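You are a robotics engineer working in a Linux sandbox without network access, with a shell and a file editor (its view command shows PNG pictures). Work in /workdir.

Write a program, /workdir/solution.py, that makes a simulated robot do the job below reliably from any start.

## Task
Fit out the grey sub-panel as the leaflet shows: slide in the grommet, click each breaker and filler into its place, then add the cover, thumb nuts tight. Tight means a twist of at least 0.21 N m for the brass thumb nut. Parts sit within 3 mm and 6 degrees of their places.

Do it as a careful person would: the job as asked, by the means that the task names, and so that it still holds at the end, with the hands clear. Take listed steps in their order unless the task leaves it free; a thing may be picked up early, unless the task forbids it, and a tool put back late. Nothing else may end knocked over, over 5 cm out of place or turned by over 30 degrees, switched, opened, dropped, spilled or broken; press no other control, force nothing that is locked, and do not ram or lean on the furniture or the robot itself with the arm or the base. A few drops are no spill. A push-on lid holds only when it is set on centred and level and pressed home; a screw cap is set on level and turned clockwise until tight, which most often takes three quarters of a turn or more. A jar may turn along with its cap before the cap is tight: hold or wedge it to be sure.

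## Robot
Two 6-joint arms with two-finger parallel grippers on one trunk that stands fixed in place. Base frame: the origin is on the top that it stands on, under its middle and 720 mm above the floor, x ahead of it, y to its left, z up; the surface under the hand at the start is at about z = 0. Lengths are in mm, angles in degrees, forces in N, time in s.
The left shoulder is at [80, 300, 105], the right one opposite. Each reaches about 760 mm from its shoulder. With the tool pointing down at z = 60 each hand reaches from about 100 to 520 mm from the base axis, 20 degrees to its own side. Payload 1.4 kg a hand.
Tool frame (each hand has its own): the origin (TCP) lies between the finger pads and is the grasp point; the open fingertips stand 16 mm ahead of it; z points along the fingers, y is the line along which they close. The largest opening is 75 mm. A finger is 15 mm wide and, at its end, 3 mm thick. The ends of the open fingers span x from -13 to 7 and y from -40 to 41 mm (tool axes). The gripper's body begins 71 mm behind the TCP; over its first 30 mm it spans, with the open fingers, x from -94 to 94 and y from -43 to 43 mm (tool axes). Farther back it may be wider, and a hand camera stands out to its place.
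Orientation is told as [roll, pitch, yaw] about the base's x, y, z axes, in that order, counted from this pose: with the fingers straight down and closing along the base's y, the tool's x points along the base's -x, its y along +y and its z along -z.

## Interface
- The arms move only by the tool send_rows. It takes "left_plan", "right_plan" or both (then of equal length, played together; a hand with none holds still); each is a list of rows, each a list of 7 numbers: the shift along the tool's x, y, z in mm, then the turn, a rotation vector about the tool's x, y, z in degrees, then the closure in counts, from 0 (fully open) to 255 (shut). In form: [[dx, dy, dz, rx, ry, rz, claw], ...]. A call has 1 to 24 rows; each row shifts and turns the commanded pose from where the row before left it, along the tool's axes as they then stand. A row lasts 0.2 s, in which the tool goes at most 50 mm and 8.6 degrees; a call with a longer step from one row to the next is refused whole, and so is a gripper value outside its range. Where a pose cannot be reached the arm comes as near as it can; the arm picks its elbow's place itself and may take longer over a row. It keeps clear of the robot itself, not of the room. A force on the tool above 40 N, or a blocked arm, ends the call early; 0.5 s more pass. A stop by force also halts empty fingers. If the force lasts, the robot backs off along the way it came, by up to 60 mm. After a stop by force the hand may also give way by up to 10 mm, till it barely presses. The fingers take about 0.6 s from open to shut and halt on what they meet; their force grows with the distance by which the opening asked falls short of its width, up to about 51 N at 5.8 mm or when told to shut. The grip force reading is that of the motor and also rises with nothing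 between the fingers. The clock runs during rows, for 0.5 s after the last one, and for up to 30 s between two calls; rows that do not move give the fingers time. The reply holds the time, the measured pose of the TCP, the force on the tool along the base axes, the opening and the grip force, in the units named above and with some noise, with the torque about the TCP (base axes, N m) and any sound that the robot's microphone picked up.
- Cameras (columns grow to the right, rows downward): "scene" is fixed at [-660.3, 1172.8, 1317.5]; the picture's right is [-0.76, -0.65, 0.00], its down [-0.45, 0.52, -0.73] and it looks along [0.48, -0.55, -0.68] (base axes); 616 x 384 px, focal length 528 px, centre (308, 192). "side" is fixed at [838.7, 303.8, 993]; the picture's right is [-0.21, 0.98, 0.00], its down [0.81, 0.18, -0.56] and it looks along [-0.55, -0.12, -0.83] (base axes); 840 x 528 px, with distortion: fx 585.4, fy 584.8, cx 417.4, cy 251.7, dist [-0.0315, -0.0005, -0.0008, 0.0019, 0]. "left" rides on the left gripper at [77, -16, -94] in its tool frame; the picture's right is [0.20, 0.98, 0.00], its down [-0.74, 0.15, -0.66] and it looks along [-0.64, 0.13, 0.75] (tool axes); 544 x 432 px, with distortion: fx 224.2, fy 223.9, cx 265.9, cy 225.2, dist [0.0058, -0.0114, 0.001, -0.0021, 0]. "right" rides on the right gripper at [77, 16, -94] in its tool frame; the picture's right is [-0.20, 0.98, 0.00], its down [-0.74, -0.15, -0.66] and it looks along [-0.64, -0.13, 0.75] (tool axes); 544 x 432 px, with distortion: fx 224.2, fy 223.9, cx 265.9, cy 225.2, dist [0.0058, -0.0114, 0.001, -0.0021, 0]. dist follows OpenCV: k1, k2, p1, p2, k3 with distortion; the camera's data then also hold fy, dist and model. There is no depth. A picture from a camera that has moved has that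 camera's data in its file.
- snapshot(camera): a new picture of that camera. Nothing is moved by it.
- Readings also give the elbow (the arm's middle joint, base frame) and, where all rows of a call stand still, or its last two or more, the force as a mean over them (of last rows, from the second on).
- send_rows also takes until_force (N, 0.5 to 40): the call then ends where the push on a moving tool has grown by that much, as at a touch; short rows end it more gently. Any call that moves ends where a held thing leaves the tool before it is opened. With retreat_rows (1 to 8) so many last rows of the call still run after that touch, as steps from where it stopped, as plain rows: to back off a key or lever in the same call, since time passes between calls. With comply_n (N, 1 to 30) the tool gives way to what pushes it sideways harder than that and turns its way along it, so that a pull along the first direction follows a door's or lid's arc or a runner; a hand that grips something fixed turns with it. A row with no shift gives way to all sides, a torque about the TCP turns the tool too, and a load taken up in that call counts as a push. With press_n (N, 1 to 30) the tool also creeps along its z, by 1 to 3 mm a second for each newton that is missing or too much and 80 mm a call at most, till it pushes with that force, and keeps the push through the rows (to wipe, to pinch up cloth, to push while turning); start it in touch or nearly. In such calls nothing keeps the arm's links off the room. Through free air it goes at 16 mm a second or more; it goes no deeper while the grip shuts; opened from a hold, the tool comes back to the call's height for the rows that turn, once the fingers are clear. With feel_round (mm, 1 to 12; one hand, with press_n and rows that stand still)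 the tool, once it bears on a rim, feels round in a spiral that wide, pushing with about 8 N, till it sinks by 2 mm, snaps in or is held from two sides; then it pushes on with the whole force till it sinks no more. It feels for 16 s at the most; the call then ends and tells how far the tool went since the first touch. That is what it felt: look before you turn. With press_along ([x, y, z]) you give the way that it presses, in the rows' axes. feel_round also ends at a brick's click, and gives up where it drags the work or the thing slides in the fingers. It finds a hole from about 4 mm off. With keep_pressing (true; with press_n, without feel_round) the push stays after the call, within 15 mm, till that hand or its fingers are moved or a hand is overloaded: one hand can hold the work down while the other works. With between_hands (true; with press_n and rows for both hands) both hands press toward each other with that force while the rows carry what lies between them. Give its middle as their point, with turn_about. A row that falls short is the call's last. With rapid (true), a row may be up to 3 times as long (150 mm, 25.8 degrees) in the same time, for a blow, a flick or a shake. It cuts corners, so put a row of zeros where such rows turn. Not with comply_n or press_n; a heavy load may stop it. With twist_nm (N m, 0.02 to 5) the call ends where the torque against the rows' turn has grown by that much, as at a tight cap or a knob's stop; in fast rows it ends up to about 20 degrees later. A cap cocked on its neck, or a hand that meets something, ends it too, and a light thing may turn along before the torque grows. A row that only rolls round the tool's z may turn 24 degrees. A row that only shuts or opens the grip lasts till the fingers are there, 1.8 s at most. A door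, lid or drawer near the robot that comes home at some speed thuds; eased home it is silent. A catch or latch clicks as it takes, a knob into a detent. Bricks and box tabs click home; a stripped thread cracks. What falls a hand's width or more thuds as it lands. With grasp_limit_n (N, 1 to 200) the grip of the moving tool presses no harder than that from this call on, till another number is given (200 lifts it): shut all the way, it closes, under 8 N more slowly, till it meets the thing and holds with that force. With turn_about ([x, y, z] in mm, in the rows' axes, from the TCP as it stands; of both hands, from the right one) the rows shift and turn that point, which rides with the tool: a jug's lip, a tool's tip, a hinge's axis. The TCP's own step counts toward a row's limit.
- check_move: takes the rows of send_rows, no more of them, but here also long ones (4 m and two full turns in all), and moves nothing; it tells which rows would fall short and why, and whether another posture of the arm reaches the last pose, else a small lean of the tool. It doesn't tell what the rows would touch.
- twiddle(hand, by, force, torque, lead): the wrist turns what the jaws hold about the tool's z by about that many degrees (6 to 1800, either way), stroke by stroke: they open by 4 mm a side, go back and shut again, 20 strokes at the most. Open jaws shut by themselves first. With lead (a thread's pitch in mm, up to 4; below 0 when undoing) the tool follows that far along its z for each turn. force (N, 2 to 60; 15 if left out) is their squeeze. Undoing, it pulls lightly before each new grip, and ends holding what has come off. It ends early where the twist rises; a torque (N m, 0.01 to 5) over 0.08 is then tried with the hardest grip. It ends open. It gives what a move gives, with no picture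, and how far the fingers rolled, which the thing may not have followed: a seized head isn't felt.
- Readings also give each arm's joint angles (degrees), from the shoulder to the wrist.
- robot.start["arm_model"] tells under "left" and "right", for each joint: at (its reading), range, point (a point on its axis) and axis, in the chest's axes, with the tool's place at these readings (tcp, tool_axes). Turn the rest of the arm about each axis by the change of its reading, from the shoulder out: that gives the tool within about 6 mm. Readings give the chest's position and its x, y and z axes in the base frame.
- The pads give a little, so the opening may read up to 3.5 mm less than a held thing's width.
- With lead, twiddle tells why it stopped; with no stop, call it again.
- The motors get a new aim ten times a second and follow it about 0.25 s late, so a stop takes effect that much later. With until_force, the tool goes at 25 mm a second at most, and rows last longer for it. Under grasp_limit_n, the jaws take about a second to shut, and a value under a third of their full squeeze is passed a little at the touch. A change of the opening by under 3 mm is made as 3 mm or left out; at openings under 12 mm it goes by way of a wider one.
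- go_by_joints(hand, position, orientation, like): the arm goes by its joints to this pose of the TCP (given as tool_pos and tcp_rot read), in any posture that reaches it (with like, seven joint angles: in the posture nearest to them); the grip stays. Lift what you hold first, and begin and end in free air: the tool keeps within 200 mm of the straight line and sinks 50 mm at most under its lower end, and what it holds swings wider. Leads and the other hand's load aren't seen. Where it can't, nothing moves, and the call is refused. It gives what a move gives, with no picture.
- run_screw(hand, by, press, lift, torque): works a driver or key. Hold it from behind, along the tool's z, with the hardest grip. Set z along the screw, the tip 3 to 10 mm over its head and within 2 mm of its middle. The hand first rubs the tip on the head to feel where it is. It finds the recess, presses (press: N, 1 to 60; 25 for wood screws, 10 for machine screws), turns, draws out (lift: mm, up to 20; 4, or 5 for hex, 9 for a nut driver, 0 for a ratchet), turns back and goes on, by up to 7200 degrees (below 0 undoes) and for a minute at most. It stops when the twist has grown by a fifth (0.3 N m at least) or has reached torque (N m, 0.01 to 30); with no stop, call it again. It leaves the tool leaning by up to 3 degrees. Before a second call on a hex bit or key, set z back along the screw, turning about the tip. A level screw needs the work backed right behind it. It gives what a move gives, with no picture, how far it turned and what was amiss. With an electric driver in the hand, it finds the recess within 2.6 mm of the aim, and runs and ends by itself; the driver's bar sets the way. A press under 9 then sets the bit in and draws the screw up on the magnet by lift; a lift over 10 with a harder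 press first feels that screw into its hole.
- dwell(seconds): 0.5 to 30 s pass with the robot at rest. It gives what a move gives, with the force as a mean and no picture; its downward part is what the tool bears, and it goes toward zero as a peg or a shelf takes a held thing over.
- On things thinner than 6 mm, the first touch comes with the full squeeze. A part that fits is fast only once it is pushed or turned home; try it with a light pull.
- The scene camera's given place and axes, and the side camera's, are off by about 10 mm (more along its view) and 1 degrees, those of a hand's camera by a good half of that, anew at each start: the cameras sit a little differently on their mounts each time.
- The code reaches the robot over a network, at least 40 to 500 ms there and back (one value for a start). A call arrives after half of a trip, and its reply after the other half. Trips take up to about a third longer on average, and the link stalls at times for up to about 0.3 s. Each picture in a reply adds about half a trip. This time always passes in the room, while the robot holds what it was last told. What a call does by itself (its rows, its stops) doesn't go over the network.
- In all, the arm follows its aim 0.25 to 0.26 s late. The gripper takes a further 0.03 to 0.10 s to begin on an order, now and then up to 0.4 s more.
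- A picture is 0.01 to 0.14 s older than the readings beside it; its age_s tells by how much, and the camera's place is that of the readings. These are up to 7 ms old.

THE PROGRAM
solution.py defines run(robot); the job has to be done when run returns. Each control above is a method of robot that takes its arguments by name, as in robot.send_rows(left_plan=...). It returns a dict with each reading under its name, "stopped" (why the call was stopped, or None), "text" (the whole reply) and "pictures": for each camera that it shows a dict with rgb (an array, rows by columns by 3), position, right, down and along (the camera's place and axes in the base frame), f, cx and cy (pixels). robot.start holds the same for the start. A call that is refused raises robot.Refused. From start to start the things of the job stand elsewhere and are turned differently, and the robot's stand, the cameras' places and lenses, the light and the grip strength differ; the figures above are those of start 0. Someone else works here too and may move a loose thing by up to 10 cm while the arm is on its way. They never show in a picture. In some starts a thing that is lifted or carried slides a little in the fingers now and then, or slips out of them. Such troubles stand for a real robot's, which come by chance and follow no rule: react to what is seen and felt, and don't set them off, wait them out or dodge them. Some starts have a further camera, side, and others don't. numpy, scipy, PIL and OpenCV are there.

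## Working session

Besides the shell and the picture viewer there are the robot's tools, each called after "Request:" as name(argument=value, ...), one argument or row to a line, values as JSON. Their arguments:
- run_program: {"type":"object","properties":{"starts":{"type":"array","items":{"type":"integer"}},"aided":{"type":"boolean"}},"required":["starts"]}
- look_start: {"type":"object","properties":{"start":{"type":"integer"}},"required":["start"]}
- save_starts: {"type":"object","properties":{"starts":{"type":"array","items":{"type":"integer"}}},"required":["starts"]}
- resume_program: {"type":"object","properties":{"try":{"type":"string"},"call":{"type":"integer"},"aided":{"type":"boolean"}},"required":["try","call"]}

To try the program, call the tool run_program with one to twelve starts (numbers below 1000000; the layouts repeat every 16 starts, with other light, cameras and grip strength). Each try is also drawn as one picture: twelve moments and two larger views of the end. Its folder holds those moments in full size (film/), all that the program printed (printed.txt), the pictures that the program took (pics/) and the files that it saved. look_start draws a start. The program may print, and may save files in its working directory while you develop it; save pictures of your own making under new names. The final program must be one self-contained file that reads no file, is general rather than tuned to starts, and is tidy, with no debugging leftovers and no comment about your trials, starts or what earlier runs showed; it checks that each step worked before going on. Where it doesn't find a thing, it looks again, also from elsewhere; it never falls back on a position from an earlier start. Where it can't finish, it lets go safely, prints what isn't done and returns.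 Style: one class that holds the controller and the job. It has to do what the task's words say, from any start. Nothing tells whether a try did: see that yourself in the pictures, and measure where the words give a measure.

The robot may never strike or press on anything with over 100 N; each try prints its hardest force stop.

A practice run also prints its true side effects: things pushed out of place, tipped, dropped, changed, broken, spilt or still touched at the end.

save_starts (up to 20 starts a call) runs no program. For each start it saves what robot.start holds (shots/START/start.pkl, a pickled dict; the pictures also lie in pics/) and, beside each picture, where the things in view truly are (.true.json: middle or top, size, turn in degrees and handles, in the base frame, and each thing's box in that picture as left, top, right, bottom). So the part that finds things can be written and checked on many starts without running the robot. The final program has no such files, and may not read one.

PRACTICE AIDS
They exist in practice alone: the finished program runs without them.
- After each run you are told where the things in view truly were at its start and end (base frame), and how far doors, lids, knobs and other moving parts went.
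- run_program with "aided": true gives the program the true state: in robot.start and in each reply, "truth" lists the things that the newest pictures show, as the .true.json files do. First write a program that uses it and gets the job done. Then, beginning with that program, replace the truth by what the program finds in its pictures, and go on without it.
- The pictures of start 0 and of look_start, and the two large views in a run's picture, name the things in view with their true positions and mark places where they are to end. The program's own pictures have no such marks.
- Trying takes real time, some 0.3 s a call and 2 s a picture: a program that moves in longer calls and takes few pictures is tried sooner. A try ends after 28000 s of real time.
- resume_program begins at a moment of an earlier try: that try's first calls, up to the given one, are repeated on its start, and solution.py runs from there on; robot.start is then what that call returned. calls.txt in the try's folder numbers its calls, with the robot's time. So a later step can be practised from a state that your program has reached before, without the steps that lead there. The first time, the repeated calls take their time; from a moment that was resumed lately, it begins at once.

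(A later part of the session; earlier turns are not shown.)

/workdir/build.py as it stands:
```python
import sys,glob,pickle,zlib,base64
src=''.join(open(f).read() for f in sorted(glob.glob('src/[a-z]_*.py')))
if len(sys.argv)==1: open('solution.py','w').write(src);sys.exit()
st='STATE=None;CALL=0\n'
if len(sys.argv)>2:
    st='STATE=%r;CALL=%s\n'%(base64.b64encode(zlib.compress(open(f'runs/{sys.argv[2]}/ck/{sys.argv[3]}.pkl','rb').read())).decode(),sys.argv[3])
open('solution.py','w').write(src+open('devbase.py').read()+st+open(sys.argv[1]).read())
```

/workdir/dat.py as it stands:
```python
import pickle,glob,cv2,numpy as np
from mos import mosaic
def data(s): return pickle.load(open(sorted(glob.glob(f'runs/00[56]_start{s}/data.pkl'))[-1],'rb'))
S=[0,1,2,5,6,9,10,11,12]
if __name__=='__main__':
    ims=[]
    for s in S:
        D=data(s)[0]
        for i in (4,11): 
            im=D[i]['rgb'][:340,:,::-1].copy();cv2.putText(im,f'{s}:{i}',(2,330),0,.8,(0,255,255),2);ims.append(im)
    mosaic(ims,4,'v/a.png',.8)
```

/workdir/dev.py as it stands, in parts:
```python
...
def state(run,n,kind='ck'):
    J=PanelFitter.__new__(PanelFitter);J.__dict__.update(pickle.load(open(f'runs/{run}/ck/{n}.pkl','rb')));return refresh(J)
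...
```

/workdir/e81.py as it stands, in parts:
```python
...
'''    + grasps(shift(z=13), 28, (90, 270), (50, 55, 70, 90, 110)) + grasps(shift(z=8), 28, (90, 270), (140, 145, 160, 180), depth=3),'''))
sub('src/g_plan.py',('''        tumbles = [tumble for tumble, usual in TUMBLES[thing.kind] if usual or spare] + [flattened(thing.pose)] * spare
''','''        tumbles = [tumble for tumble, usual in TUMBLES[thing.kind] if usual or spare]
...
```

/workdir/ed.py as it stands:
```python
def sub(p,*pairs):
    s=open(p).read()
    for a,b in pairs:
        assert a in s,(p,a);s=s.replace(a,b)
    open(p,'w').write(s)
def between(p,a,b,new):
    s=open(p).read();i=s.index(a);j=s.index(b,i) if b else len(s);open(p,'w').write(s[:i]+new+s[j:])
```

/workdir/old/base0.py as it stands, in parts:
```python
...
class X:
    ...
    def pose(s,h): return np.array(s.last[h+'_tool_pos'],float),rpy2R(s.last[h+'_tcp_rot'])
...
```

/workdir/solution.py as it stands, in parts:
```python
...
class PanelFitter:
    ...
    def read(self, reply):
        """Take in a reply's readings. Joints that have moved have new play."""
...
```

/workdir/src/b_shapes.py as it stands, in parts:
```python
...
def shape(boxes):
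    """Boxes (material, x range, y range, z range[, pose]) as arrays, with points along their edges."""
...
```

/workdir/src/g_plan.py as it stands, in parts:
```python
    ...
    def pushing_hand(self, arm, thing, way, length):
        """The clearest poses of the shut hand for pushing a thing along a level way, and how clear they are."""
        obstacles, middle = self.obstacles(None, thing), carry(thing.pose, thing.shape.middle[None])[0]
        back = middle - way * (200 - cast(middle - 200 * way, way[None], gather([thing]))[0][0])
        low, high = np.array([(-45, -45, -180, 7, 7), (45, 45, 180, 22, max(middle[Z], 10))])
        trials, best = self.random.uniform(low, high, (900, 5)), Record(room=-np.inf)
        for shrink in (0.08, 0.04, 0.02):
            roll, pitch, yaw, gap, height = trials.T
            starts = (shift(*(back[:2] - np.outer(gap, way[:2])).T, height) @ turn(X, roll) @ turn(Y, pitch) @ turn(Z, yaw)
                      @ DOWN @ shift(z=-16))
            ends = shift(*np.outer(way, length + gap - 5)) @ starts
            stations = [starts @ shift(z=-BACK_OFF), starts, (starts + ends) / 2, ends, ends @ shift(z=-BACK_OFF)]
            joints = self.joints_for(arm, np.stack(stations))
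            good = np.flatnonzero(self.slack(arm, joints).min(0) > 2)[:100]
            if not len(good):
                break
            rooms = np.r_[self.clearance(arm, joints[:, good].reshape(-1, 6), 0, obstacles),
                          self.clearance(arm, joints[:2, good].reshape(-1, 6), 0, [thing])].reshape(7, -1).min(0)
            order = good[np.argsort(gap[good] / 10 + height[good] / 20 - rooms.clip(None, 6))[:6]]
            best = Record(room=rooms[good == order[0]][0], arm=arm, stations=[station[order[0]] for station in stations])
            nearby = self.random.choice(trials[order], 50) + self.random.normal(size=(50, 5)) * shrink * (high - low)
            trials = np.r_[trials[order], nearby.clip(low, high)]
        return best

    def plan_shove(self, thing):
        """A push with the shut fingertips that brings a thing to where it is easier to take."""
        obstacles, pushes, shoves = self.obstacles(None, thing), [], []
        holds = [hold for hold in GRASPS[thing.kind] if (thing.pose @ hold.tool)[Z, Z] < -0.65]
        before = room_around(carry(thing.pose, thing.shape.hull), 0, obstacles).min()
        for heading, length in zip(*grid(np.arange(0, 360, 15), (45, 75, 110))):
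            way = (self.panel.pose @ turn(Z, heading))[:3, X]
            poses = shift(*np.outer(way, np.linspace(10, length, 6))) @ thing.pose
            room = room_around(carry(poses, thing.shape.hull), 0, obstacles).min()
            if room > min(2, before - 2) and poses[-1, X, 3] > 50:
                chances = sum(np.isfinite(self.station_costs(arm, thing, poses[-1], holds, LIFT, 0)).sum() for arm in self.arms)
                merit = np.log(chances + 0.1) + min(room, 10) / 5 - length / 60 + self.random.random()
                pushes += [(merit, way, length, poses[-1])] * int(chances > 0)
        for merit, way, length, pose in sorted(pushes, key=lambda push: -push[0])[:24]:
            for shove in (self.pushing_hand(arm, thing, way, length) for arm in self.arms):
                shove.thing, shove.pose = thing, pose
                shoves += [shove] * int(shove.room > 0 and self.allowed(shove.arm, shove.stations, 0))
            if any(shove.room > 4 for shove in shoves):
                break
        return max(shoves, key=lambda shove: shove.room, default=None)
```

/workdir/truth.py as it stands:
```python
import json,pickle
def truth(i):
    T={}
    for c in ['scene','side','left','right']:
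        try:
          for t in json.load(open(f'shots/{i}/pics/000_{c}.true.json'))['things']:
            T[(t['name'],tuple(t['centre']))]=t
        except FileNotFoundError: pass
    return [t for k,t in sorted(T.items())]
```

```bash
cd /workdir && cat t89.py dev.py ev.sh; bash ev.sh 036_start153 600 720 200 | head -30
```

```text
from dev import *
def nominal(J,arm,q,w):
    sp=arm.spheres[arm.spheres[:,0]==6];T=chain(arm.side,q)[:,6];p=carry(T,sp[:,1:4])+(sp[:,5]*w/2)[:,None]*T[:,None,:3,Y]
    r=room_around(p,sp[:,4],[FIXTURES]);return r[:,sp[:,1]<50].min(),r[:,sp[:,1]>50].min()
for run,n,num in(('036_start153',627,9),)*3:
    J=state(run,n);J.random=np.random.default_rng();t=[t for t in J.things if t.number==num][0];print(run,t.kind,t.pose[:3,3])
    old=J.pushing_hand
    def ph(arm,thing,way,length):
        r=old(arm,thing,way,length)
        if r.room>-3:
            q=J.joints_for(arm,np.array(r.stations));print(arm.name,way[:2],length,'room %.1f'%r.room,'nominal',np.round(nominal(J,arm,q,0)))
        else: print(arm.name[0],way[:2],length,'%.0f'%r.room,end='; ')
        return r
    J.pushing_hand=ph;J.allowed=lambda *a:False;t0=time.time();J.plan_shove(t);print(time.time()-t0)
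import glob,pickle,time,sys
from dat import *
exec(''.join(open(f).read() for f in sorted(glob.glob('src/[a-y]_*.py'))))
np.set_printoptions(precision=2,suppress=True,linewidth=200)
def fake(D):
    st=dict(D[0]['read']);st['pictures']={'left':D[0],'right':D[1]};return Record(start=st)
def drawfit(view,fits,s=1.0,text='',rows=350):
    im=cv2.resize((255*np.clip(view.rgb[:,:,::-1],0,1)**.8).astype(np.uint8),None,fx=s,fy=s,interpolation=cv2.INTER_CUBIC)
    for u,ok in fits:
        for p,w in zip(u,ok): cv2.circle(im,tuple((((p+.5)*s-.5)*16).astype(int).tolist()),12,(0,255,0) if w else (0,0,255),-1,cv2.LINE_AA,4)
    im=im[:int(rows*s)].copy();cv2.putText(im,text,(2,im.shape[0]-6),0,.6,(0,255,255),2);return im
def dots(view,fit): return edge_pixels(view,fit.edges,fit.pose)[1],fit.agrees
from truth import truth
KIND={'blue':'blue','yellow':'yellow','red':'red','green':'green','white':'white','black':'grommet','grey':'cover','brass':'nut','leaflet':'leaflet'}
def true_things(s):
    out=[]
    for t in truth(s%16):
        k=KIND.get(t['name'].split()[0])
        if not k: continue
        x,y,z=t['centre'];a=t['yaw']
        if k in POLES and t['tilt']>45: T=shift(x,y,POLES[k]*PITCH/2-.4)@turn(Z,a+180*(k=='white'))@turn(Y,90)@turn(Z,90)@shift(z=-SHAPES[k].middle[2])
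        elif k=='leaflet': T=shift(x,y)@turn(Z,a+90)@shift(-96.5)
        else: T=shift(x,y)@turn(Z,a+90*(k in('cover','grommet')))
        out.append((k,T))
    return out
def calibrate(s,verbose=False):
    D=data(s)[0];J=PanelFitter(fake(D));out=[];ab=J.absorb
    def absorb(view,thing,fit,floor):
        if thing and thing.kind=='panel':
            w=twist_between(thing.pose,fit.pose);out.append('%s%.1f/%.1f'%(view.arm.name[0],norm(w[:3]),norm(w[3:])))
        ab(view,thing,fit,floor)
    J.absorb=absorb
    for i,d in enumerate(D):
        J.read(d['read']);arm=J.arms[d['hand']=='left'];v=J.view_of(arm,d)
        ok=arm.panel_looks>=2 and J.track(v,J.panel) or J.seek_panel(v)
        arm.panel_looks+=ok
    J.absorb=ab
    if verbose: print(s,' '.join(out));print('  ',J.panel.pose[:2,3],J.arms[0].errors[:6],J.arms[1].errors[:6],np.sqrt(np.diag(J.covariance))[:6])
    return J,D
import zlib
def looks(run): return sorted(int(f.split('/')[-1][:-4]) for f in glob.glob(f'runs/{run}/lk/*.pkl'))
def state(run,n,kind='ck'):
    J=PanelFitter.__new__(PanelFitter);J.__dict__.update(pickle.load(open(f'runs/{run}/ck/{n}.pkl','rb')));return refresh(J)
def refresh(J):
    if not hasattr(J,"robot"): J.robot=Record()
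    J.robot.check_move=lambda **k:{"text":""}
    for t in J.things+[a.load for a in J.arms if a.load]: t.__dict__.setdefault('stray',False)
    J.losses=[(k,shift(*p) if p.ndim==1 else p) for k,p in J.__dict__.get('losses',[])]
    for t in J.things+[a.load for a in J.arms if a.load]:
        if len(t.votes)!=len(CLOUD_ROWS): t.votes=1.*(CLOUD_NAMES==t.kind)+(t.kind=='white')*(CLOUD_NAMES=='light')
    for a in J.arms: a.spheres=arm_spheres(a.side)
    return J
def prelook(run,n):
    pre,name,pic,tr=pickle.loads(zlib.decompress(open(f'runs/{run}/lk/{n}.pkl','rb').read()));J=PanelFitter.__new__(PanelFitter);J.__dict__.update(pickle.loads(pre))
    J.robot=Record(snapshot=lambda camera:{'pictures':{name:pic}});J.truth=tr;return refresh(J),J.arms[name=='left'],pic
def crop(v,c,text='',z=3,h=100,fits=()):
    im=drawfit(v,fits,z,rows=432);im=cv2.copyMakeBorder(im,h,h,h,h,0);c=(np.array(c)*z).astype(int).clip(0,(544*z,432*z))+h;im=im[c[1]-h:c[1]+h,c[0]-h:c[0]+h].copy()
    for i,t in enumerate(text.split('\n')): cv2.putText(im,t,(2,12+13*i),0,.42,(0,255,255))
    return im
grep "ERR\|TAKE\|SHOVE\|STRAY\|DROP\|leant on\|entered\|Error" runs/$1/log.txt | sed 's/\[[0-9, ]*\] truth/ truth/; s/  */ /g; s/\. / /g; s/\.\]/]/g' | cut -c1-${4:-170} | sed -n "${2:-1},${3:-999}p"
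```

```bash
cd /workdir && export OMP_NUM_THREADS=1 OPENBLAS_NUM_THREADS=1 && cp -r src old/src_ctx11 && python3 - <<'E'
from ed import *
sub('src/g_plan.py',("for merit, way, length, pose in sorted(pushes, key=lambda push: -push[0])[:24]:","for _, way, length, pose in (8 * sorted(pushes, key=lambda push: -push[0]))[:24]:"))
E
cat > t96.py <<'E'
from dev import *
for run,n,num in(('036_start153',627,9),)*6:
    J=state(run,n);J.random=np.random.default_rng();t=[t for t in J.things if t.number==num][0]
    J.allowed=lambda *a:True;t0=time.time();m=J.plan_shove(t);print(m and (m.arm.name,round(m.room,1),m.pose[:2,3]),'%.0f'%(time.time()-t0))
E
python3 t96.py; grep -n "8 \* sorted" src/g_plan.py
```

```text
('right', np.float64(3.0), array([ 128.63, -171.52])) 5
('right', np.float64(2.3), array([ 128.63, -171.52])) 5
('right', np.float64(2.9), array([ 128.63, -171.52])) 5
('right', np.float64(1.1), array([ 128.63, -171.52])) 5
('right', np.float64(1.6), array([ 128.63, -171.52])) 5
('right', np.float64(0.7), array([ 128.63, -171.52])) 5
144:        for _, way, length, pose in (8 * sorted(pushes, key=lambda push: -push[0]))[:24]:
```

```bash
cd /workdir && export OMP_NUM_THREADS=1 OPENBLAS_NUM_THREADS=1 && python3 - <<'E'
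from ed import *
sub('src/g_plan.py',("for shrink in (0.08, 0.04, 0.02):","for shrink in (0.1, 0.08, 0.06, 0.04, 0.02, 0):"))
E
python3 t96.py
```

```text
('right', np.float64(3.4), array([ 128.63, -171.52])) 8
('right', np.float64(4.4), array([ 128.63, -171.52])) 1
('right', np.float64(4.3), array([ 128.63, -171.52])) 4
('right', np.float64(4.6), array([ 128.63, -171.52])) 2
('right', np.float64(3.8), array([ 128.63, -171.52])) 8
('right', np.float64(5.2), array([ 128.63, -171.52])) 5
```

```bash
cd /workdir && python3 build.py && python3 -m pyflakes solution.py 2>&1 | head; python3 -c "import ast;ast.parse(open('solution.py').read());print('ok')"; grep -c truth solution.py; tail -8 solution.py; cp solution.py old/final_a.py
```

```text
python3.13: No module named pyflakes
ok
0


def run(robot):
    fitter = PanelFitter(robot)
    try:
        fitter.work()
    except fitter.troubles as trouble:
        fitter.give_up(trouble)
```

Request:
run_program(
  starts=[1008,1009,1010,1011,1012,1013,1014,1015,1017,1019,1020,1022],
  aided=false,
)

```text
start 1008: the program ran to its end; ended at 2143 s after 984 calls; force stops 0; side effects: none; picture: runs/037_start1008/film.png
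truly, at the start (base frame, mm): black cable grommet middle [161.0, 609.0, 17.0], turned 90.0 degrees; grey panel cover middle [289.0, 421.0, 13.0], turned 7.0 degrees; green double breaker middle [449.0, 169.0, 25.0], turned -121.0 degrees; yellow single breaker middle [396.0, -35.0, 12.0], turned 110.0 degrees; blue single breaker middle [514.0, -158.0, 12.0], turned 167.0 degrees; yellow single breaker middle [127.0, -11.0, 12.0], turned 150.0 degrees; white blank filler middle [133.0, -126.0, 12.0], turned 40.0 degrees; blue single breaker middle [400.0, -186.0, 12.0], turned 41.0 degrees; white blank filler middle [286.0, -271.0, 12.0], turned -174.0 degrees; yellow single breaker middle [276.0, -114.0, 12.0], turned 156.0 degrees; blue single breaker middle [115.0, 126.0, 12.0], turned 104.0 degrees; red double breaker middle [234.0, -368.0, 25.0], turned 114.0 degrees; brass thumb nut middle [536.0, 489.0, 9.0], turned -58.0 degrees; brass thumb nut middle [509.0, 405.0, 9.0], turned -110.0 degrees; leaflet middle [609.0, 141.0, 133.0], turned -91.0 degrees
truly, at the end (base frame, mm): black cable grommet middle [188.0, 140.0, 39.0], turned -90.0 degrees; grey panel cover middle [295.0, 141.0, 69.0], turned -90.0 degrees; green double breaker middle [340.0, 191.0, 45.0], turned 90.0 degrees; yellow single breaker middle [340.0, 102.0, 45.0], turned -90.0 degrees; blue single breaker middle [340.0, 128.0, 45.0], turned -90.0 degrees; yellow single breaker middle [250.0, 153.0, 45.0], turned -90.0 degrees; white blank filler middle [340.0, 77.0, 42.0], turned -90.0 degrees; blue single breaker middle [250.0, 128.0, 45.0], turned -90.0 degrees; white blank filler middle [250.0, 179.0, 41.0], turned -90.0 degrees; yellow single breaker middle [340.0, 153.0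, 45.0], turned -90.0 degrees; blue single breaker middle [250.0, 204.0, 45.0], turned -90.0 degrees; red double breaker middle [250.0, 89.0, 45.0], turned -90.0 degrees; brass thumb nut middle [295.0, 243.0, 68.0], turned -160.0 degrees; brass thumb nut middle [295.0, 37.0, 68.0], turned -163.0 degrees; handle dome middle [245.0, -805.0, 16.0], turned -90.0 degrees

start 1009: the program ran to its end; ended at 1833 s after 1024 calls; force stops 0; side effects: none; picture: runs/037_start1009/film.png
truly, at the start (base frame, mm): black cable grommet middle [187.0, -5.0, 17.0], turned 16.0 degrees; grey panel cover middle [364.0, 133.0, 13.0], turned 0.0 degrees; green double breaker middle [109.0, -474.0, 25.0], turned -87.0 degrees; yellow single breaker middle [180.0, -615.0, 12.0], turned -44.0 degrees; blue single breaker middle [530.0, -519.0, 12.0], turned -75.0 degrees; yellow single breaker middle [463.0, -88.0, 12.0], turned -42.0 degrees; white blank filler middle [389.0, -442.0, 12.0], turned 29.0 degrees; blue single breaker middle [288.0, -458.0, 12.0], turned 59.0 degrees; white blank filler middle [457.0, -632.0, 12.0], turned -178.0 degrees; yellow single breaker middle [186.0, -356.0, 12.0], turned 137.0 degrees; blue single breaker middle [386.0, -352.0, 12.0], turned -81.0 degrees; red double breaker middle [480.0, -357.0, 25.0], turned 85.0 degrees; brass thumb nut middle [369.0, -17.0, 9.0], turned 24.0 degrees; brass thumb nut middle [189.0, 302.0, 9.0], turned -76.0 degrees
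truly, at the end (base frame, mm): black cable grommet middle [188.0, -160.0, 39.0], turned 90.0 degrees; grey panel cover middle [296.0, -159.0, 69.0], turned 90.0 degrees; green double breaker middle [340.0, -109.0, 45.0], turned -91.0 degrees; yellow single breaker middle [340.0, -197.0, 45.0], turned 90.0 degrees; blue single breaker middle [250.0, -173.0, 45.0], turned -90.0 degrees; yellow single breaker middle [250.0, -147.0, 45.0], turned 90.0 degrees; white blank filler middle [340.0, -224.0, 41.0], turned 90.0 degrees; blue single breaker middle [340.0, -172.0, 45.0], turned 90.0 degrees; white blank filler middle [250.0, -121.0, 41.0], turned -90.0 degrees; yellow single breaker middle [340.0, -147.0, 45.0], turned -90.0 degrees; blue single breaker middle [250.0, -96.0, 45.0], turned -91.0 degrees; red double breaker middle [250.0, -211.0, 45.0], turned 90.0 degrees; brass thumb nut middle [295.0, -57.0, 68.0], turned 1.0 degrees; brass thumb nut middle [295.0, -263.0, 68.0], turned -34.0 degrees

start 1010: the program ran to its end; ended at 1757 s after 1030 calls; force stops 0; side effects: none; picture: runs/037_start1010/film.png
truly, at the start (base frame, mm): black cable grommet middle [421.0, 754.0, 17.0], turned -121.0 degrees; grey panel cover middle [134.0, 620.0, 13.0], turned 146.0 degrees; green double breaker middle [229.0, 152.0, 25.0], turned 119.0 degrees; yellow single breaker middle [431.0, 102.0, 12.0], turned -65.0 degrees; blue single breaker middle [374.0, 201.0, 31.0], turned 91.0 degrees; yellow single breaker middle [76.0, -84.0, 12.0], turned -23.0 degrees; white blank filler middle [216.0, 56.0, 12.0], turned -43.0 degrees; blue single breaker middle [341.0, 83.0, 12.0], turned 80.0 degrees; white blank filler middle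 [212.0, -45.0, 12.0], turned -93.0 degrees; yellow single breaker middle [297.0, -57.0, 12.0], turned -154.0 degrees; blue single breaker middle [419.0, -21.0, 12.0], turned 111.0 degrees; red double breaker middle [-3.0, 150.0, 25.0], turned 131.0 degrees; brass thumb nut middle [333.0, 799.0, 9.0], turned -54.0 degrees; brass thumb nut middle [259.0, 855.0, 9.0], turned 177.0 degrees; leaflet middle [604.0, 241.0, 133.0], turned -89.0 degrees; handle dome middle [330.0, -605.0, 16.0], turned -90.0 degrees
truly, at the end (base frame, mm): grey panel cover middle [295.0, 340.0, 69.0], turned 90.0 degrees; green double breaker middle [340.0, 391.0, 45.0], turned 90.0 degrees; yellow single breaker middle [340.0, 302.0, 45.0], turned -90.0 degrees; blue single breaker middle [340.0, 327.0, 45.0], turned 90.0 degrees; yellow single breaker middle [250.0, 353.0, 45.0], turned -90.0 degrees; white blank filler middle [340.0, 277.0, 42.0], turned 90.0 degrees; blue single breaker middle [250.0, 327.0, 45.0], turned 90.0 degrees; white blank filler middle [250.0, 378.0, 41.0], turned -90.0 degrees; yellow single breaker middle [340.0, 353.0, 45.0], turned 90.0 degrees; blue single breaker middle [250.0, 404.0, 45.0], turned 90.0 degrees; red double breaker middle [250.0, 289.0, 45.0], turned -90.0 degrees; brass thumb nut middle [295.0, 237.0, 68.0], turned 119.0 degrees; brass thumb nut middle [295.0, 443.0, 68.0], turned -148.0 degrees; handle dome middle [245.0, -605.0, 16.0], turned -90.0 degrees; handle dome middle [330.0, -605.0, 16.0], turned -90.0 degrees

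start 1011: the program ran to its end; ended at 1763 s after 950 calls; force stops 0; side effects: none; picture: runs/037_start1011/film.png
truly, at the start (base frame, mm): black cable grommet middle [71.0, 500.0, 17.0], turned -76.0 degrees; grey panel cover middle [351.0, 455.0, 13.0], turned -11.0 degrees; green double breaker middle [247.0, -83.0, 25.0], turned 15.0 degrees; yellow single breaker middle [289.0, -191.0, 12.0], turned 12.0 degrees; blue single breaker middle [187.0, -307.0, 12.0], turned -158.0 degrees; yellow single breaker middle [451.0, -290.0, 12.0], turned 143.0 degrees; white blank filler middle [465.0, 98.0, 12.0], turned -106.0 degrees; blue single breaker middle [298.0, -313.0, 12.0], turned -170.0 degrees; white blank filler middle [385.0, -149.0, 12.0], turned 147.0 degrees; yellow single breaker middle [436.0, 12.0, 12.0], turned -88.0 degrees; blue single breaker middle [135.0, -168.0, 12.0], turned 21.0 degrees; red double breaker middle [124.0, -59.0, 25.0], turned 56.0 degrees; brass thumb nut middle [331.0, 655.0, 9.0], turned 93.0 degrees; brass thumb nut middle [153.0, 611.0, 9.0], turned -64.0 degrees; leaflet middle [619.0, 126.0, 133.0], turned -91.0 degrees
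truly, at the end (base frame, mm): black cable grommet middle [189.0, 140.0, 39.0], turned 90.0 degrees; grey panel cover middle [294.0, 141.0, 69.0], turned -90.0 degrees; green double breaker middle [340.0, 191.0, 45.0], turned -90.0 degrees; yellow single breaker middle [339.0, 153.0, 45.0], turned 89.0 degrees; blue single breaker middle [250.0, 128.0, 45.0], turned -90.0 degrees; yellow single breaker middle [340.0, 103.0, 45.0], turned -90.0 degrees; white blank filler middle [340.0, 77.0, 42.0], turned 90.0 degrees; blue single breaker middle [250.0, 204.0, 45.0], turned -90.0 degrees; white blank filler middle [250.0, 179.0, 41.0], turned -90.0 degrees; yellow single breaker middle [249.0, 153.0, 45.0], turned -90.0 degrees; blue single breaker middle [340.0, 128.0, 45.0], turned -90.0 degrees; red double breaker middle [250.0, 89.0, 45.0], turned -90.0 degrees; brass thumb nut middle [295.0, 37.0, 68.0], turned 113.0 degrees; brass thumb nut middle [295.0, 243.0, 68.0], turned 153.0 degrees; handle dome middle [245.0, -805.0, 16.0], turned -90.0 degrees

start 1012: the program ran to its end; ended at 1991 s after 1290 calls; force stops 0; side effects: none; picture: runs/037_start1012/film.png
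truly, at the start (base frame, mm): black cable grommet middle [354.0, 372.0, 17.0], turned 34.0 degrees; grey panel cover middle [293.0, 220.0, 13.0], turned -3.0 degrees; green double breaker middle [210.0, -388.0, 25.0], turned -124.0 degrees; yellow single breaker middle [414.0, -462.0, 12.0], turned -137.0 degrees; blue single breaker middle [307.0, -393.0, 12.0], turned 59.0 degrees; yellow single breaker middle [453.0, -179.0, 12.0], turned -66.0 degrees; white blank filler middle [436.0, -71.0, 12.0], turned -150.0 degrees; blue single breaker middle [159.0, -288.0, 12.0], turned -100.0 degrees; white blank filler middle [316.0, -519.0, 12.0], turned 14.0 degrees; yellow single breaker middle [115.0, -2.0, 12.0], turned 162.0 degrees; blue single breaker middle [328.0, -283.0, 12.0], turned -162.0 degrees; red double breaker middle [412.0, -297.0, 25.0], turned 5.0 degrees; brass thumb nut middle [459.0, 157.0, 9.0], turned -11.0 degrees; brass thumb nut middle [425.0, 397.0, 9.0], turned 140.0 degrees; leaflet middle [604.0, -85.0, 133.0], turned -90.0 degrees
truly, at the end (base frame, mm): black cable grommet middle [188.0, -60.0, 39.0], turned -90.0 degrees; grey panel cover middle [295.0, -59.0, 69.0], turned -90.0 degrees; green double breaker middle [340.0, -8.0, 45.0], turned 89.0 degrees; yellow single breaker middle [340.0, -98.0, 45.0], turned -91.0 degrees; blue single breaker middle [340.0, -73.0, 45.0], turned -91.0 degrees; yellow single breaker middle [250.0, -47.0, 45.0], turned -90.0 degrees; white blank filler middle [250.0, -21.0, 42.0], turned -90.0 degrees; blue single breaker middle [250.0, -73.0, 45.0], turned -91.0 degrees; white blank filler middle [340.0, -124.0, 42.0], turned -91.0 degrees; yellow single breaker middle [340.0, -48.0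, 45.0], turned 90.0 degrees; blue single breaker middle [250.0, 4.0, 45.0], turned -90.0 degrees; red double breaker middle [250.0, -111.0, 45.0], turned -90.0 degrees; brass thumb nut middle [295.0, -163.0, 68.0], turned -164.0 degrees; brass thumb nut middle [295.0, 43.0, 68.0], turned 116.0 degrees

start 1013: the program ran to its end; ended at 1686 s after 1005 calls; force stops 1, the hardest at 42 N; side effects: none; picture: runs/037_start1013/film.png
truly, at the start (base frame, mm): black cable grommet middle [299.0, 269.0, 17.0], turned -88.0 degrees; grey panel cover middle [327.0, 62.0, 13.0], turned 2.0 degrees; green double breaker middle [337.0, -738.0, 25.0], turned 72.0 degrees; yellow single breaker middle [388.0, -548.0, 12.0], turned -89.0 degrees; blue single breaker middle [42.0, -512.0, 12.0], turned -136.0 degrees; yellow single breaker middle [218.0, -535.0, 12.0], turned -130.0 degrees; white blank filler middle [393.0, -432.0, 12.0], turned 103.0 degrees; blue single breaker middle [200.0, -768.0, 12.0], turned 130.0 degrees; white blank filler middle [194.0, -631.0, 12.0], turned -95.0 degrees; yellow single breaker middle [327.0, -645.0, 12.0], turned 150.0 degrees; blue single breaker middle [168.0, -404.0, 12.0], turned 5.0 degrees; red double breaker middle [517.0, -550.0, 25.0], turned -38.0 degrees; brass thumb nut middle [104.0, -76.0, 9.0], turned -25.0 degrees; brass thumb nut middle [463.0, 238.0, 9.0], turned -66.0 degrees; leaflet middle [620.0, -271.0, 133.0], turned -89.0 degrees
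truly, at the end (base frame, mm): black cable grommet middle [188.0, -261.0, 39.0], turned -90.0 degrees; grey panel cover middle [296.0, -259.0, 69.0], turned 90.0 degrees; green double breaker middle [340.0, -209.0, 45.0], turned -90.0 degrees; yellow single breaker middle [250.0, -246.0, 45.0], turned 90.0 degrees; blue single breaker middle [250.0, -196.0, 45.0], turned 90.0 degrees; yellow single breaker middle [340.0, -247.0, 45.0], turned 90.0 degrees; white blank filler middle [250.0, -221.0, 41.0], turned 90.0 degrees; blue single breaker middle [340.0, -272.0, 45.0], turned 89.0 degrees; white blank filler middle [340.0, -323.0, 42.0], turned 91.0 degrees; yellow single breaker middle [340.0, -297.0, 45.0], turned 90.0 degrees; blue single breaker middle [250.0, -273.0, 45.0], turned 90.0 degrees; red double breaker middle [250.0, -311.0, 45.0], turned 90.0 degrees; brass thumb nut middle [295.0, -157.0, 68.0], turned -154.0 degrees; brass thumb nut middle [295.0, -363.0, 68.0], turned -164.0 degrees

start 1014: the program ran to its end; ended at 2113 s after 1563 calls; force stops 0; side effects: none; picture: runs/037_start1014/film.png
truly, at the start (base frame, mm): black cable grommet middle [246.0, 546.0, 17.0], turned -123.0 degrees; grey panel cover middle [394.0, 383.0, 13.0], turned 4.0 degrees; green double breaker middle [436.0, -53.0, 25.0], turned 104.0 degrees; yellow single breaker middle [346.0, -282.0, 12.0], turned 11.0 degrees; blue single breaker middle [81.0, -152.0, 12.0], turned 2.0 degrees; yellow single breaker middle [372.0, -172.0, 12.0], turned 56.0 degrees; white blank filler middle [244.0, -212.0, 12.0], turned -126.0 degrees; blue single breaker middle [430.0, -388.0, 12.0], turned 167.0 degrees; white blank filler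 middle [230.0, -406.0, 12.0], turned -79.0 degrees; yellow single breaker middle [460.0, 42.0, 12.0], turned -173.0 degrees; blue single breaker middle [110.0, -8.0, 12.0], turned 47.0 degrees; red double breaker middle [496.0, -227.0, 25.0], turned -50.0 degrees; brass thumb nut middle [440.0, 548.0, 9.0], turned 73.0 degrees; brass thumb nut middle [456.0, 201.0, 9.0], turned -32.0 degrees; leaflet middle [619.0, 40.0, 133.0], turned -90.0 degrees
truly, at the end (base frame, mm): black cable grommet middle [188.0, 40.0, 39.0], turned 90.0 degrees; grey panel cover middle [295.0, 41.0, 69.0], turned -90.0 degrees; green double breaker middle [340.0, 91.0, 45.0], turned 90.0 degrees; yellow single breaker middle [340.0, 2.0, 45.0], turned -91.0 degrees; blue single breaker middle [250.0, 28.0, 45.0], turned -90.0 degrees; yellow single breaker middle [340.0, 53.0, 45.0], turned 90.0 degrees; white blank filler middle [250.0, 79.0, 41.0], turned -90.0 degrees; blue single breaker middle [340.0, 28.0, 45.0], turned -90.0 degrees; white blank filler middle [340.0, -24.0, 41.0], turned -90.0 degrees; yellow single breaker middle [250.0, 53.0, 45.0], turned 90.0 degrees; blue single breaker middle [250.0, 104.0, 45.0], turned -91.0 degrees; red double breaker middle [250.0, -11.0, 45.0], turned -90.0 degrees; brass thumb nut middle [295.0, -63.0, 68.0], turned 131.0 degrees; brass thumb nut middle [295.0, 143.0, 68.0], turned -60.0 degrees

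start 1015: the program ran to its end; ended at 1888 s after 1079 calls; force stops 0; side effects: none; picture: runs/037_start1015/film.png
truly, at the start (base frame, mm): black cable grommet middle [127.0, 450.0, 17.0], turned -139.0 degrees; grey panel cover middle [355.0, 440.0, 13.0], turned -5.0 degrees; green double breaker middle [432.0, -201.0, 25.0], turned 170.0 degrees; yellow single breaker middle [16.0, -118.0, 12.0], turned -34.0 degrees; blue single breaker middle [107.0, 118.0, 12.0], turned 25.0 degrees; yellow single breaker middle [108.0, -70.0, 12.0], turned 9.0 degrees; white blank filler middle [265.0, -84.0, 12.0], turned -1.0 degrees; blue single breaker middle [161.0, -313.0, 12.0], turned 2.0 degrees; white blank filler middle [398.0, -315.0, 12.0], turned 5.0 degrees; yellow single breaker middle [232.0, -188.0, 12.0], turned 28.0 degrees; blue single breaker middle [437.0, 104.0, 12.0], turned 98.0 degrees; red double breaker middle [437.0, -29.0, 25.0], turned -150.0 degrees; brass thumb nut middle [277.0, 636.0, 9.0], turned -167.0 degrees; brass thumb nut middle [341.0, 731.0, 9.0], turned -138.0 degrees; leaflet middle [609.0, 172.0, 133.0], turned -92.0 degrees
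truly, at the end (base frame, mm): black cable grommet middle [188.0, 140.0, 39.0], turned 90.0 degrees; grey panel cover middle [294.0, 141.0, 69.0], turned -90.0 degrees; green double breaker middle [340.0, 191.0, 45.0], turned -90.0 degrees; yellow single breaker middle [250.0, 153.0, 45.0], turned -90.0 degrees; blue single breaker middle [340.0, 127.0, 45.0], turned 90.0 degrees; yellow single breaker middle [340.0, 102.0, 46.0], turned -90.0 degrees; white blank filler middle [340.0, 77.0, 41.0], turned -90.0 degrees; blue single breaker middle [250.0, 128.0, 45.0], turned -90.0 degrees; white blank filler middle [250.0, 178.0, 41.0], turned -90.0 degrees; yellow single breaker middle [340.0, 153.0, 45.0], turned -90.0 degrees; blue single breaker middle [250.0, 203.0, 45.0], turned -90.0 degrees; red double breaker middle [250.0, 90.0, 45.0], turned 90.0 degrees; brass thumb nut middle [295.0, 243.0, 68.0], turned 175.0 degrees; brass thumb nut middle [295.0, 37.0, 68.0], turned -177.0 degrees; handle dome middle [245.0, -805.0, 16.0], turned -90.0 degrees

start 1017: the program ran to its end; ended at 2539 s after 1496 calls; force stops 5, the hardest at 44 N; side effects: none; picture: runs/037_start1017/film.png
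truly, at the start (base frame, mm): black cable grommet middle [62.0, 67.0, 17.0], turned 104.0 degrees; grey panel cover middle [293.0, 64.0, 13.0], turned -12.0 degrees; green double breaker middle [434.0, -438.0, 25.0], turned 66.0 degrees; yellow single breaker middle [388.0, -634.0, 12.0], turned -16.0 degrees; blue single breaker middle [365.0, -545.0, 12.0], turned 88.0 degrees; yellow single breaker middle [143.0, -279.0, 31.0], turned -175.0 degrees; white blank filler middle [535.0, -615.0, 12.0], turned -115.0 degrees; blue single breaker middle [100.0, -497.0, 12.0], turned -113.0 degrees; white blank filler middle [228.0, -558.0, 12.0], turned -101.0 degrees; yellow single breaker middle [67.0, -640.0, 12.0], turned -81.0 degrees; blue single breaker middle [341.0, -435.0, 12.0], turned -13.0 degrees; red double breaker middle [298.0, -652.0, 25.0], turned 62.0 degrees; brass thumb nut middle [239.0, 288.0, 9.0], turned 55.0 degrees; brass thumb nut middle [507.0, 9.0, 9.0], turned -165.0 degrees
truly, at the end (base frame, mm): black cable grommet middle [188.0, -260.0, 39.0], turned -90.0 degrees; grey panel cover middle [295.0, -261.0, 69.0], turned 91.0 degrees; green double breaker middle [340.0, -209.0, 45.0], turned -90.0 degrees; yellow single breaker middle [340.0, -297.0, 45.0], turned 90.0 degrees; blue single breaker middle [250.0, -272.0, 45.0], turned -90.0 degrees; yellow single breaker middle [250.0, -247.0, 45.0], turned 90.0 degrees; white blank filler middle [250.0, -222.0, 41.0], turned 90.0 degrees; blue single breaker middle [340.0, -272.0, 45.0], turned -90.0 degrees; white blank filler middle [340.0, -323.0, 42.0], turned 91.0 degrees; yellow single breaker middle [340.0, -247.0, 45.0], turned 90.0 degrees; blue single breaker middle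 [250.0, -196.0, 45.0], turned 90.0 degrees; red double breaker middle [250.0, -311.0, 46.0], turned -90.0 degrees; brass thumb nut middle [295.0, -363.0, 68.0], turned -66.0 degrees; brass thumb nut middle [295.0, -157.0, 68.0], turned -175.0 degrees

start 1019: the program ran to its end; ended at 2079 s after 965 calls; force stops 0; side effects: none; picture: runs/037_start1019/film.png
truly, at the start (base frame, mm): black cable grommet middle [420.0, 264.0, 17.0], turned 162.0 degrees; grey panel cover middle [285.0, 58.0, 13.0], turned -157.0 degrees; green double breaker middle [473.0, -394.0, 25.0], turned -52.0 degrees; yellow single breaker middle [323.0, -769.0, 12.0], turned -14.0 degrees; blue single breaker middle [528.0, -559.0, 12.0], turned -4.0 degrees; yellow single breaker middle [446.0, -494.0, 12.0], turned 177.0 degrees; white blank filler middle [358.0, -671.0, 12.0], turned -141.0 degrees; blue single breaker middle [153.0, -460.0, 12.0], turned -152.0 degrees; white blank filler middle [303.0, -546.0, 12.0], turned -126.0 degrees; yellow single breaker middle [94.0, -589.0, 12.0], turned -154.0 degrees; blue single breaker middle [264.0, -681.0, 12.0], turned 93.0 degrees; red double breaker middle [392.0, -588.0, 31.0], turned -88.0 degrees; brass thumb nut middle [294.0, 277.0, 9.0], turned 64.0 degrees; brass thumb nut middle [147.0, 299.0, 9.0], turned -153.0 degrees
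truly, at the end (base frame, mm): black cable grommet middle [188.0, -260.0, 39.0], turned 90.0 degrees; grey panel cover middle [296.0, -260.0, 69.0], turned -90.0 degrees; green double breaker middle [340.0, -209.0, 45.0], turned -90.0 degrees; yellow single breaker middle [250.0, -247.0, 45.0], turned 90.0 degrees; blue single breaker middle [250.0, -272.0, 45.0], turned 90.0 degrees; yellow single breaker middle [340.0, -247.0, 45.0], turned 90.0 degrees; white blank filler middle [250.0, -222.0, 41.0], turned 90.0 degrees; blue single breaker middle [340.0, -272.0, 45.0], turned 90.0 degrees; white blank filler middle [340.0, -323.0, 41.0], turned 90.0 degrees; yellow single breaker middle [340.0, -298.0, 45.0], turned 90.0 degrees; blue single breaker middle [250.0, -196.0, 45.0], turned 90.0 degrees; red double breaker middle [250.0, -311.0, 45.0], turned -90.0 degrees; brass thumb nut middle [295.0, -157.0, 68.0], turned -36.0 degrees; brass thumb nut middle [295.0, -363.0, 68.0], turned -64.0 degrees

start 1020: the program ran to its end; ended at 2443 s after 1302 calls; force stops 0; side effects: none; picture: runs/037_start1020/film.png
truly, at the start (base frame, mm): black cable grommet middle [305.0, 291.0, 17.0], turned -27.0 degrees; grey panel cover middle [314.0, 120.0, 13.0], turned 6.0 degrees; green double breaker middle [508.0, -537.0, 25.0], turned -59.0 degrees; yellow single breaker middle [171.0, -493.0, 12.0], turned -23.0 degrees; blue single breaker middle [298.0, -481.0, 12.0], turned 175.0 degrees; yellow single breaker middle [128.0, -117.0, 12.0], turned 128.0 degrees; white blank filler middle [254.0, -376.0, 12.0], turned -81.0 degrees; blue single breaker middle [139.0, -623.0, 12.0], turned -24.0 degrees; white blank filler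 middle [296.0, -569.0, 12.0], turned -178.0 degrees; yellow single breaker middle [149.0, -210.0, 12.0], turned 81.0 degrees; blue single breaker middle [461.0, -303.0, 12.0], turned 20.0 degrees; red double breaker middle [421.0, -437.0, 25.0], turned -144.0 degrees; brass thumb nut middle [294.0, 376.0, 9.0], turned -40.0 degrees; brass thumb nut middle [487.0, 341.0, 9.0], turned -35.0 degrees; leaflet middle [619.0, -160.0, 133.0], turned -90.0 degrees
truly, at the end (base frame, mm): black cable grommet middle [188.0, -160.0, 39.0], turned -90.0 degrees; grey panel cover middle [294.0, -160.0, 69.0], turned 90.0 degrees; green double breaker middle [340.0, -109.0, 45.0], turned -90.0 degrees; yellow single breaker middle [340.0, -147.0, 45.0], turned 90.0 degrees; blue single breaker middle [340.0, -172.0, 45.0], turned -90.0 degrees; yellow single breaker middle [340.0, -198.0, 45.0], turned -90.0 degrees; white blank filler middle [340.0, -224.0, 41.0], turned 90.0 degrees; blue single breaker middle [250.0, -173.0, 45.0], turned 90.0 degrees; white blank filler middle [250.0, -121.0, 42.0], turned -90.0 degrees; yellow single breaker middle [250.0, -147.0, 45.0], turned -90.0 degrees; blue single breaker middle [250.0, -95.0, 45.0], turned -90.0 degrees; red double breaker middle [250.0, -211.0, 45.0], turned 90.0 degrees; brass thumb nut middle [295.0, -57.0, 68.0], turned 135.0 degrees; brass thumb nut middle [295.0, -263.0, 68.0], turned -117.0 degrees

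start 1022: the program ran to its end; ended at 1812 s after 1010 calls; force stops 0; side effects: none; picture: runs/037_start1022/film.png
truly, at the start (base frame, mm): black cable grommet middle [503.0, 632.0, 17.0], turned -11.0 degrees; grey panel cover middle [274.0, 449.0, 13.0], turned -170.0 degrees; green double breaker middle [471.0, -51.0, 25.0], turned -10.0 degrees; yellow single breaker middle [355.0, -71.0, 12.0], turned 89.0 degrees; blue single breaker middle [141.0, 53.0, 12.0], turned 31.0 degrees; yellow single breaker middle [470.0, -157.0, 12.0], turned -173.0 degrees; white blank filler middle [380.0, -183.0, 12.0], turned 92.0 degrees; blue single breaker middle [133.0, -89.0, 12.0], turned -145.0 degrees; white blank filler middle [211.0, -337.0, 12.0], turned 126.0 degrees; yellow single breaker middle [455.0, 78.0, 12.0], turned -67.0 degrees; blue single breaker middle [430.0, -305.0, 12.0], turned -165.0 degrees; red double breaker middle [283.0, -190.0, 25.0], turned 123.0 degrees; brass thumb nut middle [563.0, 502.0, 9.0], turned 156.0 degrees; brass thumb nut middle [340.0, 624.0, 9.0], turned -61.0 degrees; leaflet middle [621.0, 142.0, 133.0], turned -90.0 degrees
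truly, at the end (base frame, mm): black cable grommet middle [188.0, 140.0, 39.0], turned -90.0 degrees; grey panel cover middle [294.0, 141.0, 69.0], turned 90.0 degrees; green double breaker middle [340.0, 192.0, 45.0], turned 90.0 degrees; yellow single breaker middle [340.0, 154.0, 45.0], turned 90.0 degrees; blue single breaker middle [250.0, 128.0, 45.0], turned 90.0 degrees; yellow single breaker middle [250.0, 154.0, 45.0], turned -90.0 degrees; white blank filler middle [340.0, 77.0, 42.0], turned -90.0 degrees; blue single breaker middle [339.0, 128.0, 46.0], turned -90.0 degrees; white blank filler middle [250.0, 179.0, 42.0], turned -90.0 degrees; yellow single breaker middle [340.0, 103.0, 45.0], turned 90.0 degrees; blue single breaker middle [250.0, 204.0, 45.0], turned -90.0 degrees; red double breaker middle [250.0, 90.0, 45.0], turned 90.0 degrees; brass thumb nut middle [295.0, 37.0, 68.0], turned -135.0 degrees; brass thumb nut middle [295.0, 243.0, 68.0], turned -138.0 degrees; handle dome middle [245.0, -805.0, 16.0], turned -90.0 degrees
```

```bash
cd /workdir; for d in runs/037_*; do echo "$d: $(wc -c < $d/printed.txt) $(head -c 300 $d/printed.txt)"; done; ls runs/037_start1010 runs/037_start1010/film; ls runs/037_start1010/pics | tail -5; tail -3 runs/037_start1010/calls.txt; df -h . | tail -1
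```

```text
runs/037_start1008: 0 
runs/037_start1009: 0 
runs/037_start1010: 0 
runs/037_start1011: 0 
runs/037_start1012: 0 
runs/037_start1013: 0 
runs/037_start1014: 0 
runs/037_start1015: 0 
runs/037_start1017: 0 
runs/037_start1019: 0 
runs/037_start1020: 0 
runs/037_start1022: 0 
runs/037_start1010:
calls.txt
film
film.png
pics
printed.txt
solution.py

runs/037_start1010/film:
00_0s.png
01_68s.png
02_115s.png
03_190s.png
04_297s.png
05_410s.png
06_629s.png
07_817s.png
08_1006s.png
09_1242s.png
10_1453s.png
11_1757s.png
989_left.png
992_left.json
992_left.png
995_left.json
995_left.png
1028 1751.8 s send_rows
1029 1751.9 s snapshot
1030 1757.0 s send_rows
/dev/vda        252G   40G   42G  49% /
```

View /workdir/runs/037_start1010/film.png

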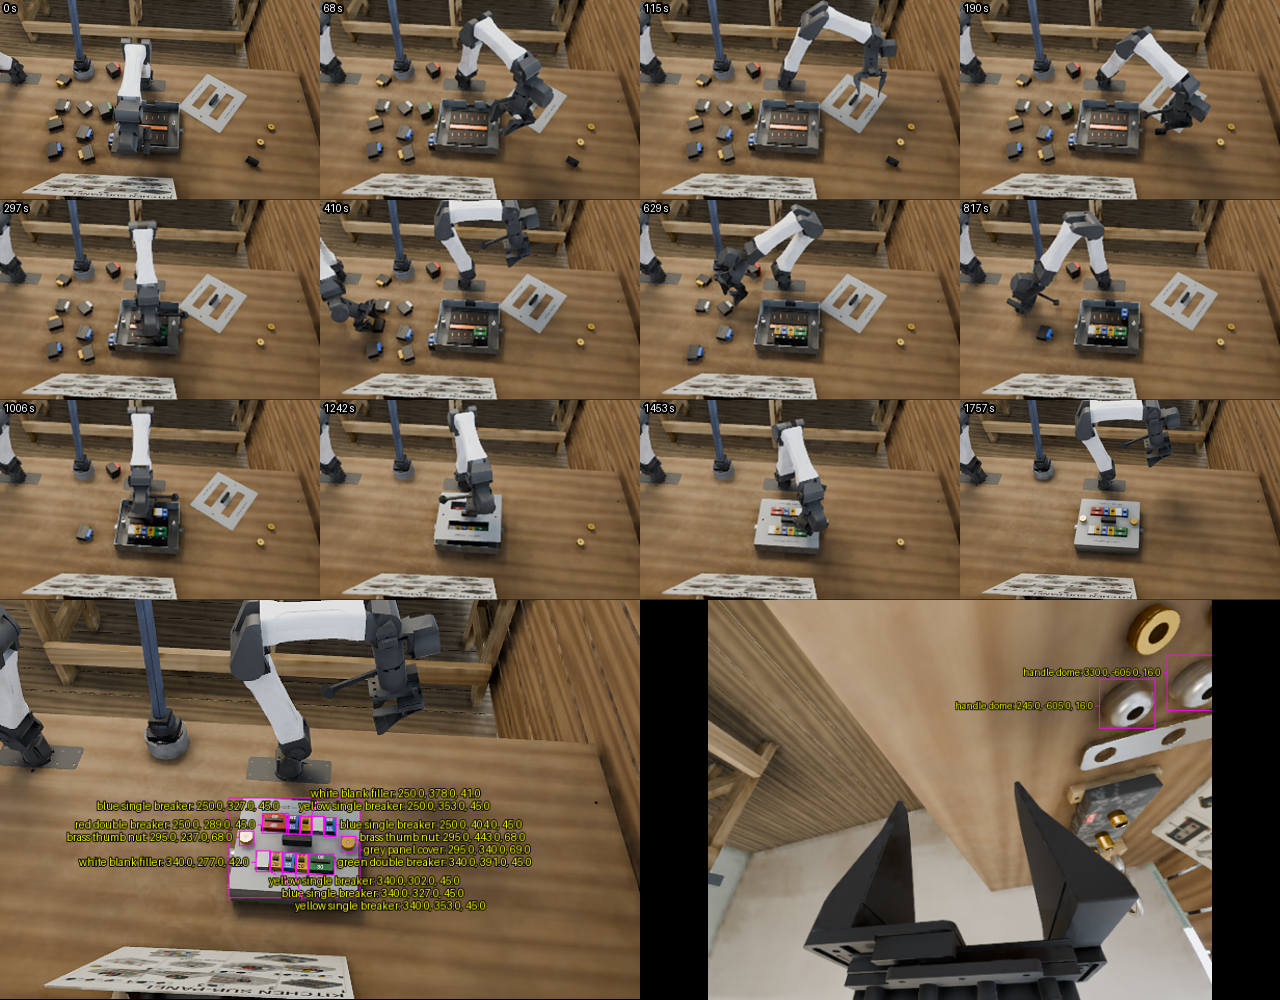

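```bash
cd /workdir && python3 - <<'E'
import cv2,glob,numpy as np
fs=sorted(glob.glob('runs/037_start1010/film/*.png'))
ims=[cv2.imread(f) for f in fs];print(ims[0].shape)
h,w=ims[0].shape[:2]
out=[cv2.resize(ims[i][int(.42*h):int(.82*h),int(.3*w):int(.62*w)],(420,330),interpolation=cv2.INTER_CUBIC) for i in (2,5,7)]
cv2.imwrite('v/a.png',np.hstack(out))
E
grep -v "send_rows$\|snapshot$" runs/037_start1017/calls.txt | head -20; du -sh runs/037_start1017 runs
```

```text
(400, 640, 3)
72 150.3 s check_move
94 182.7 s check_move
95 182.8 s check_move
175 304.6 s check_move
176 304.9 s check_move
473 782.1 s check_move
492 808.6 s check_move
819 1387.7 s check_move
862 1455.3 s check_move
1004 1669.8 s check_move
1015 1689.0 s check_move
113M	runs/037_start1017
34G	runs
```

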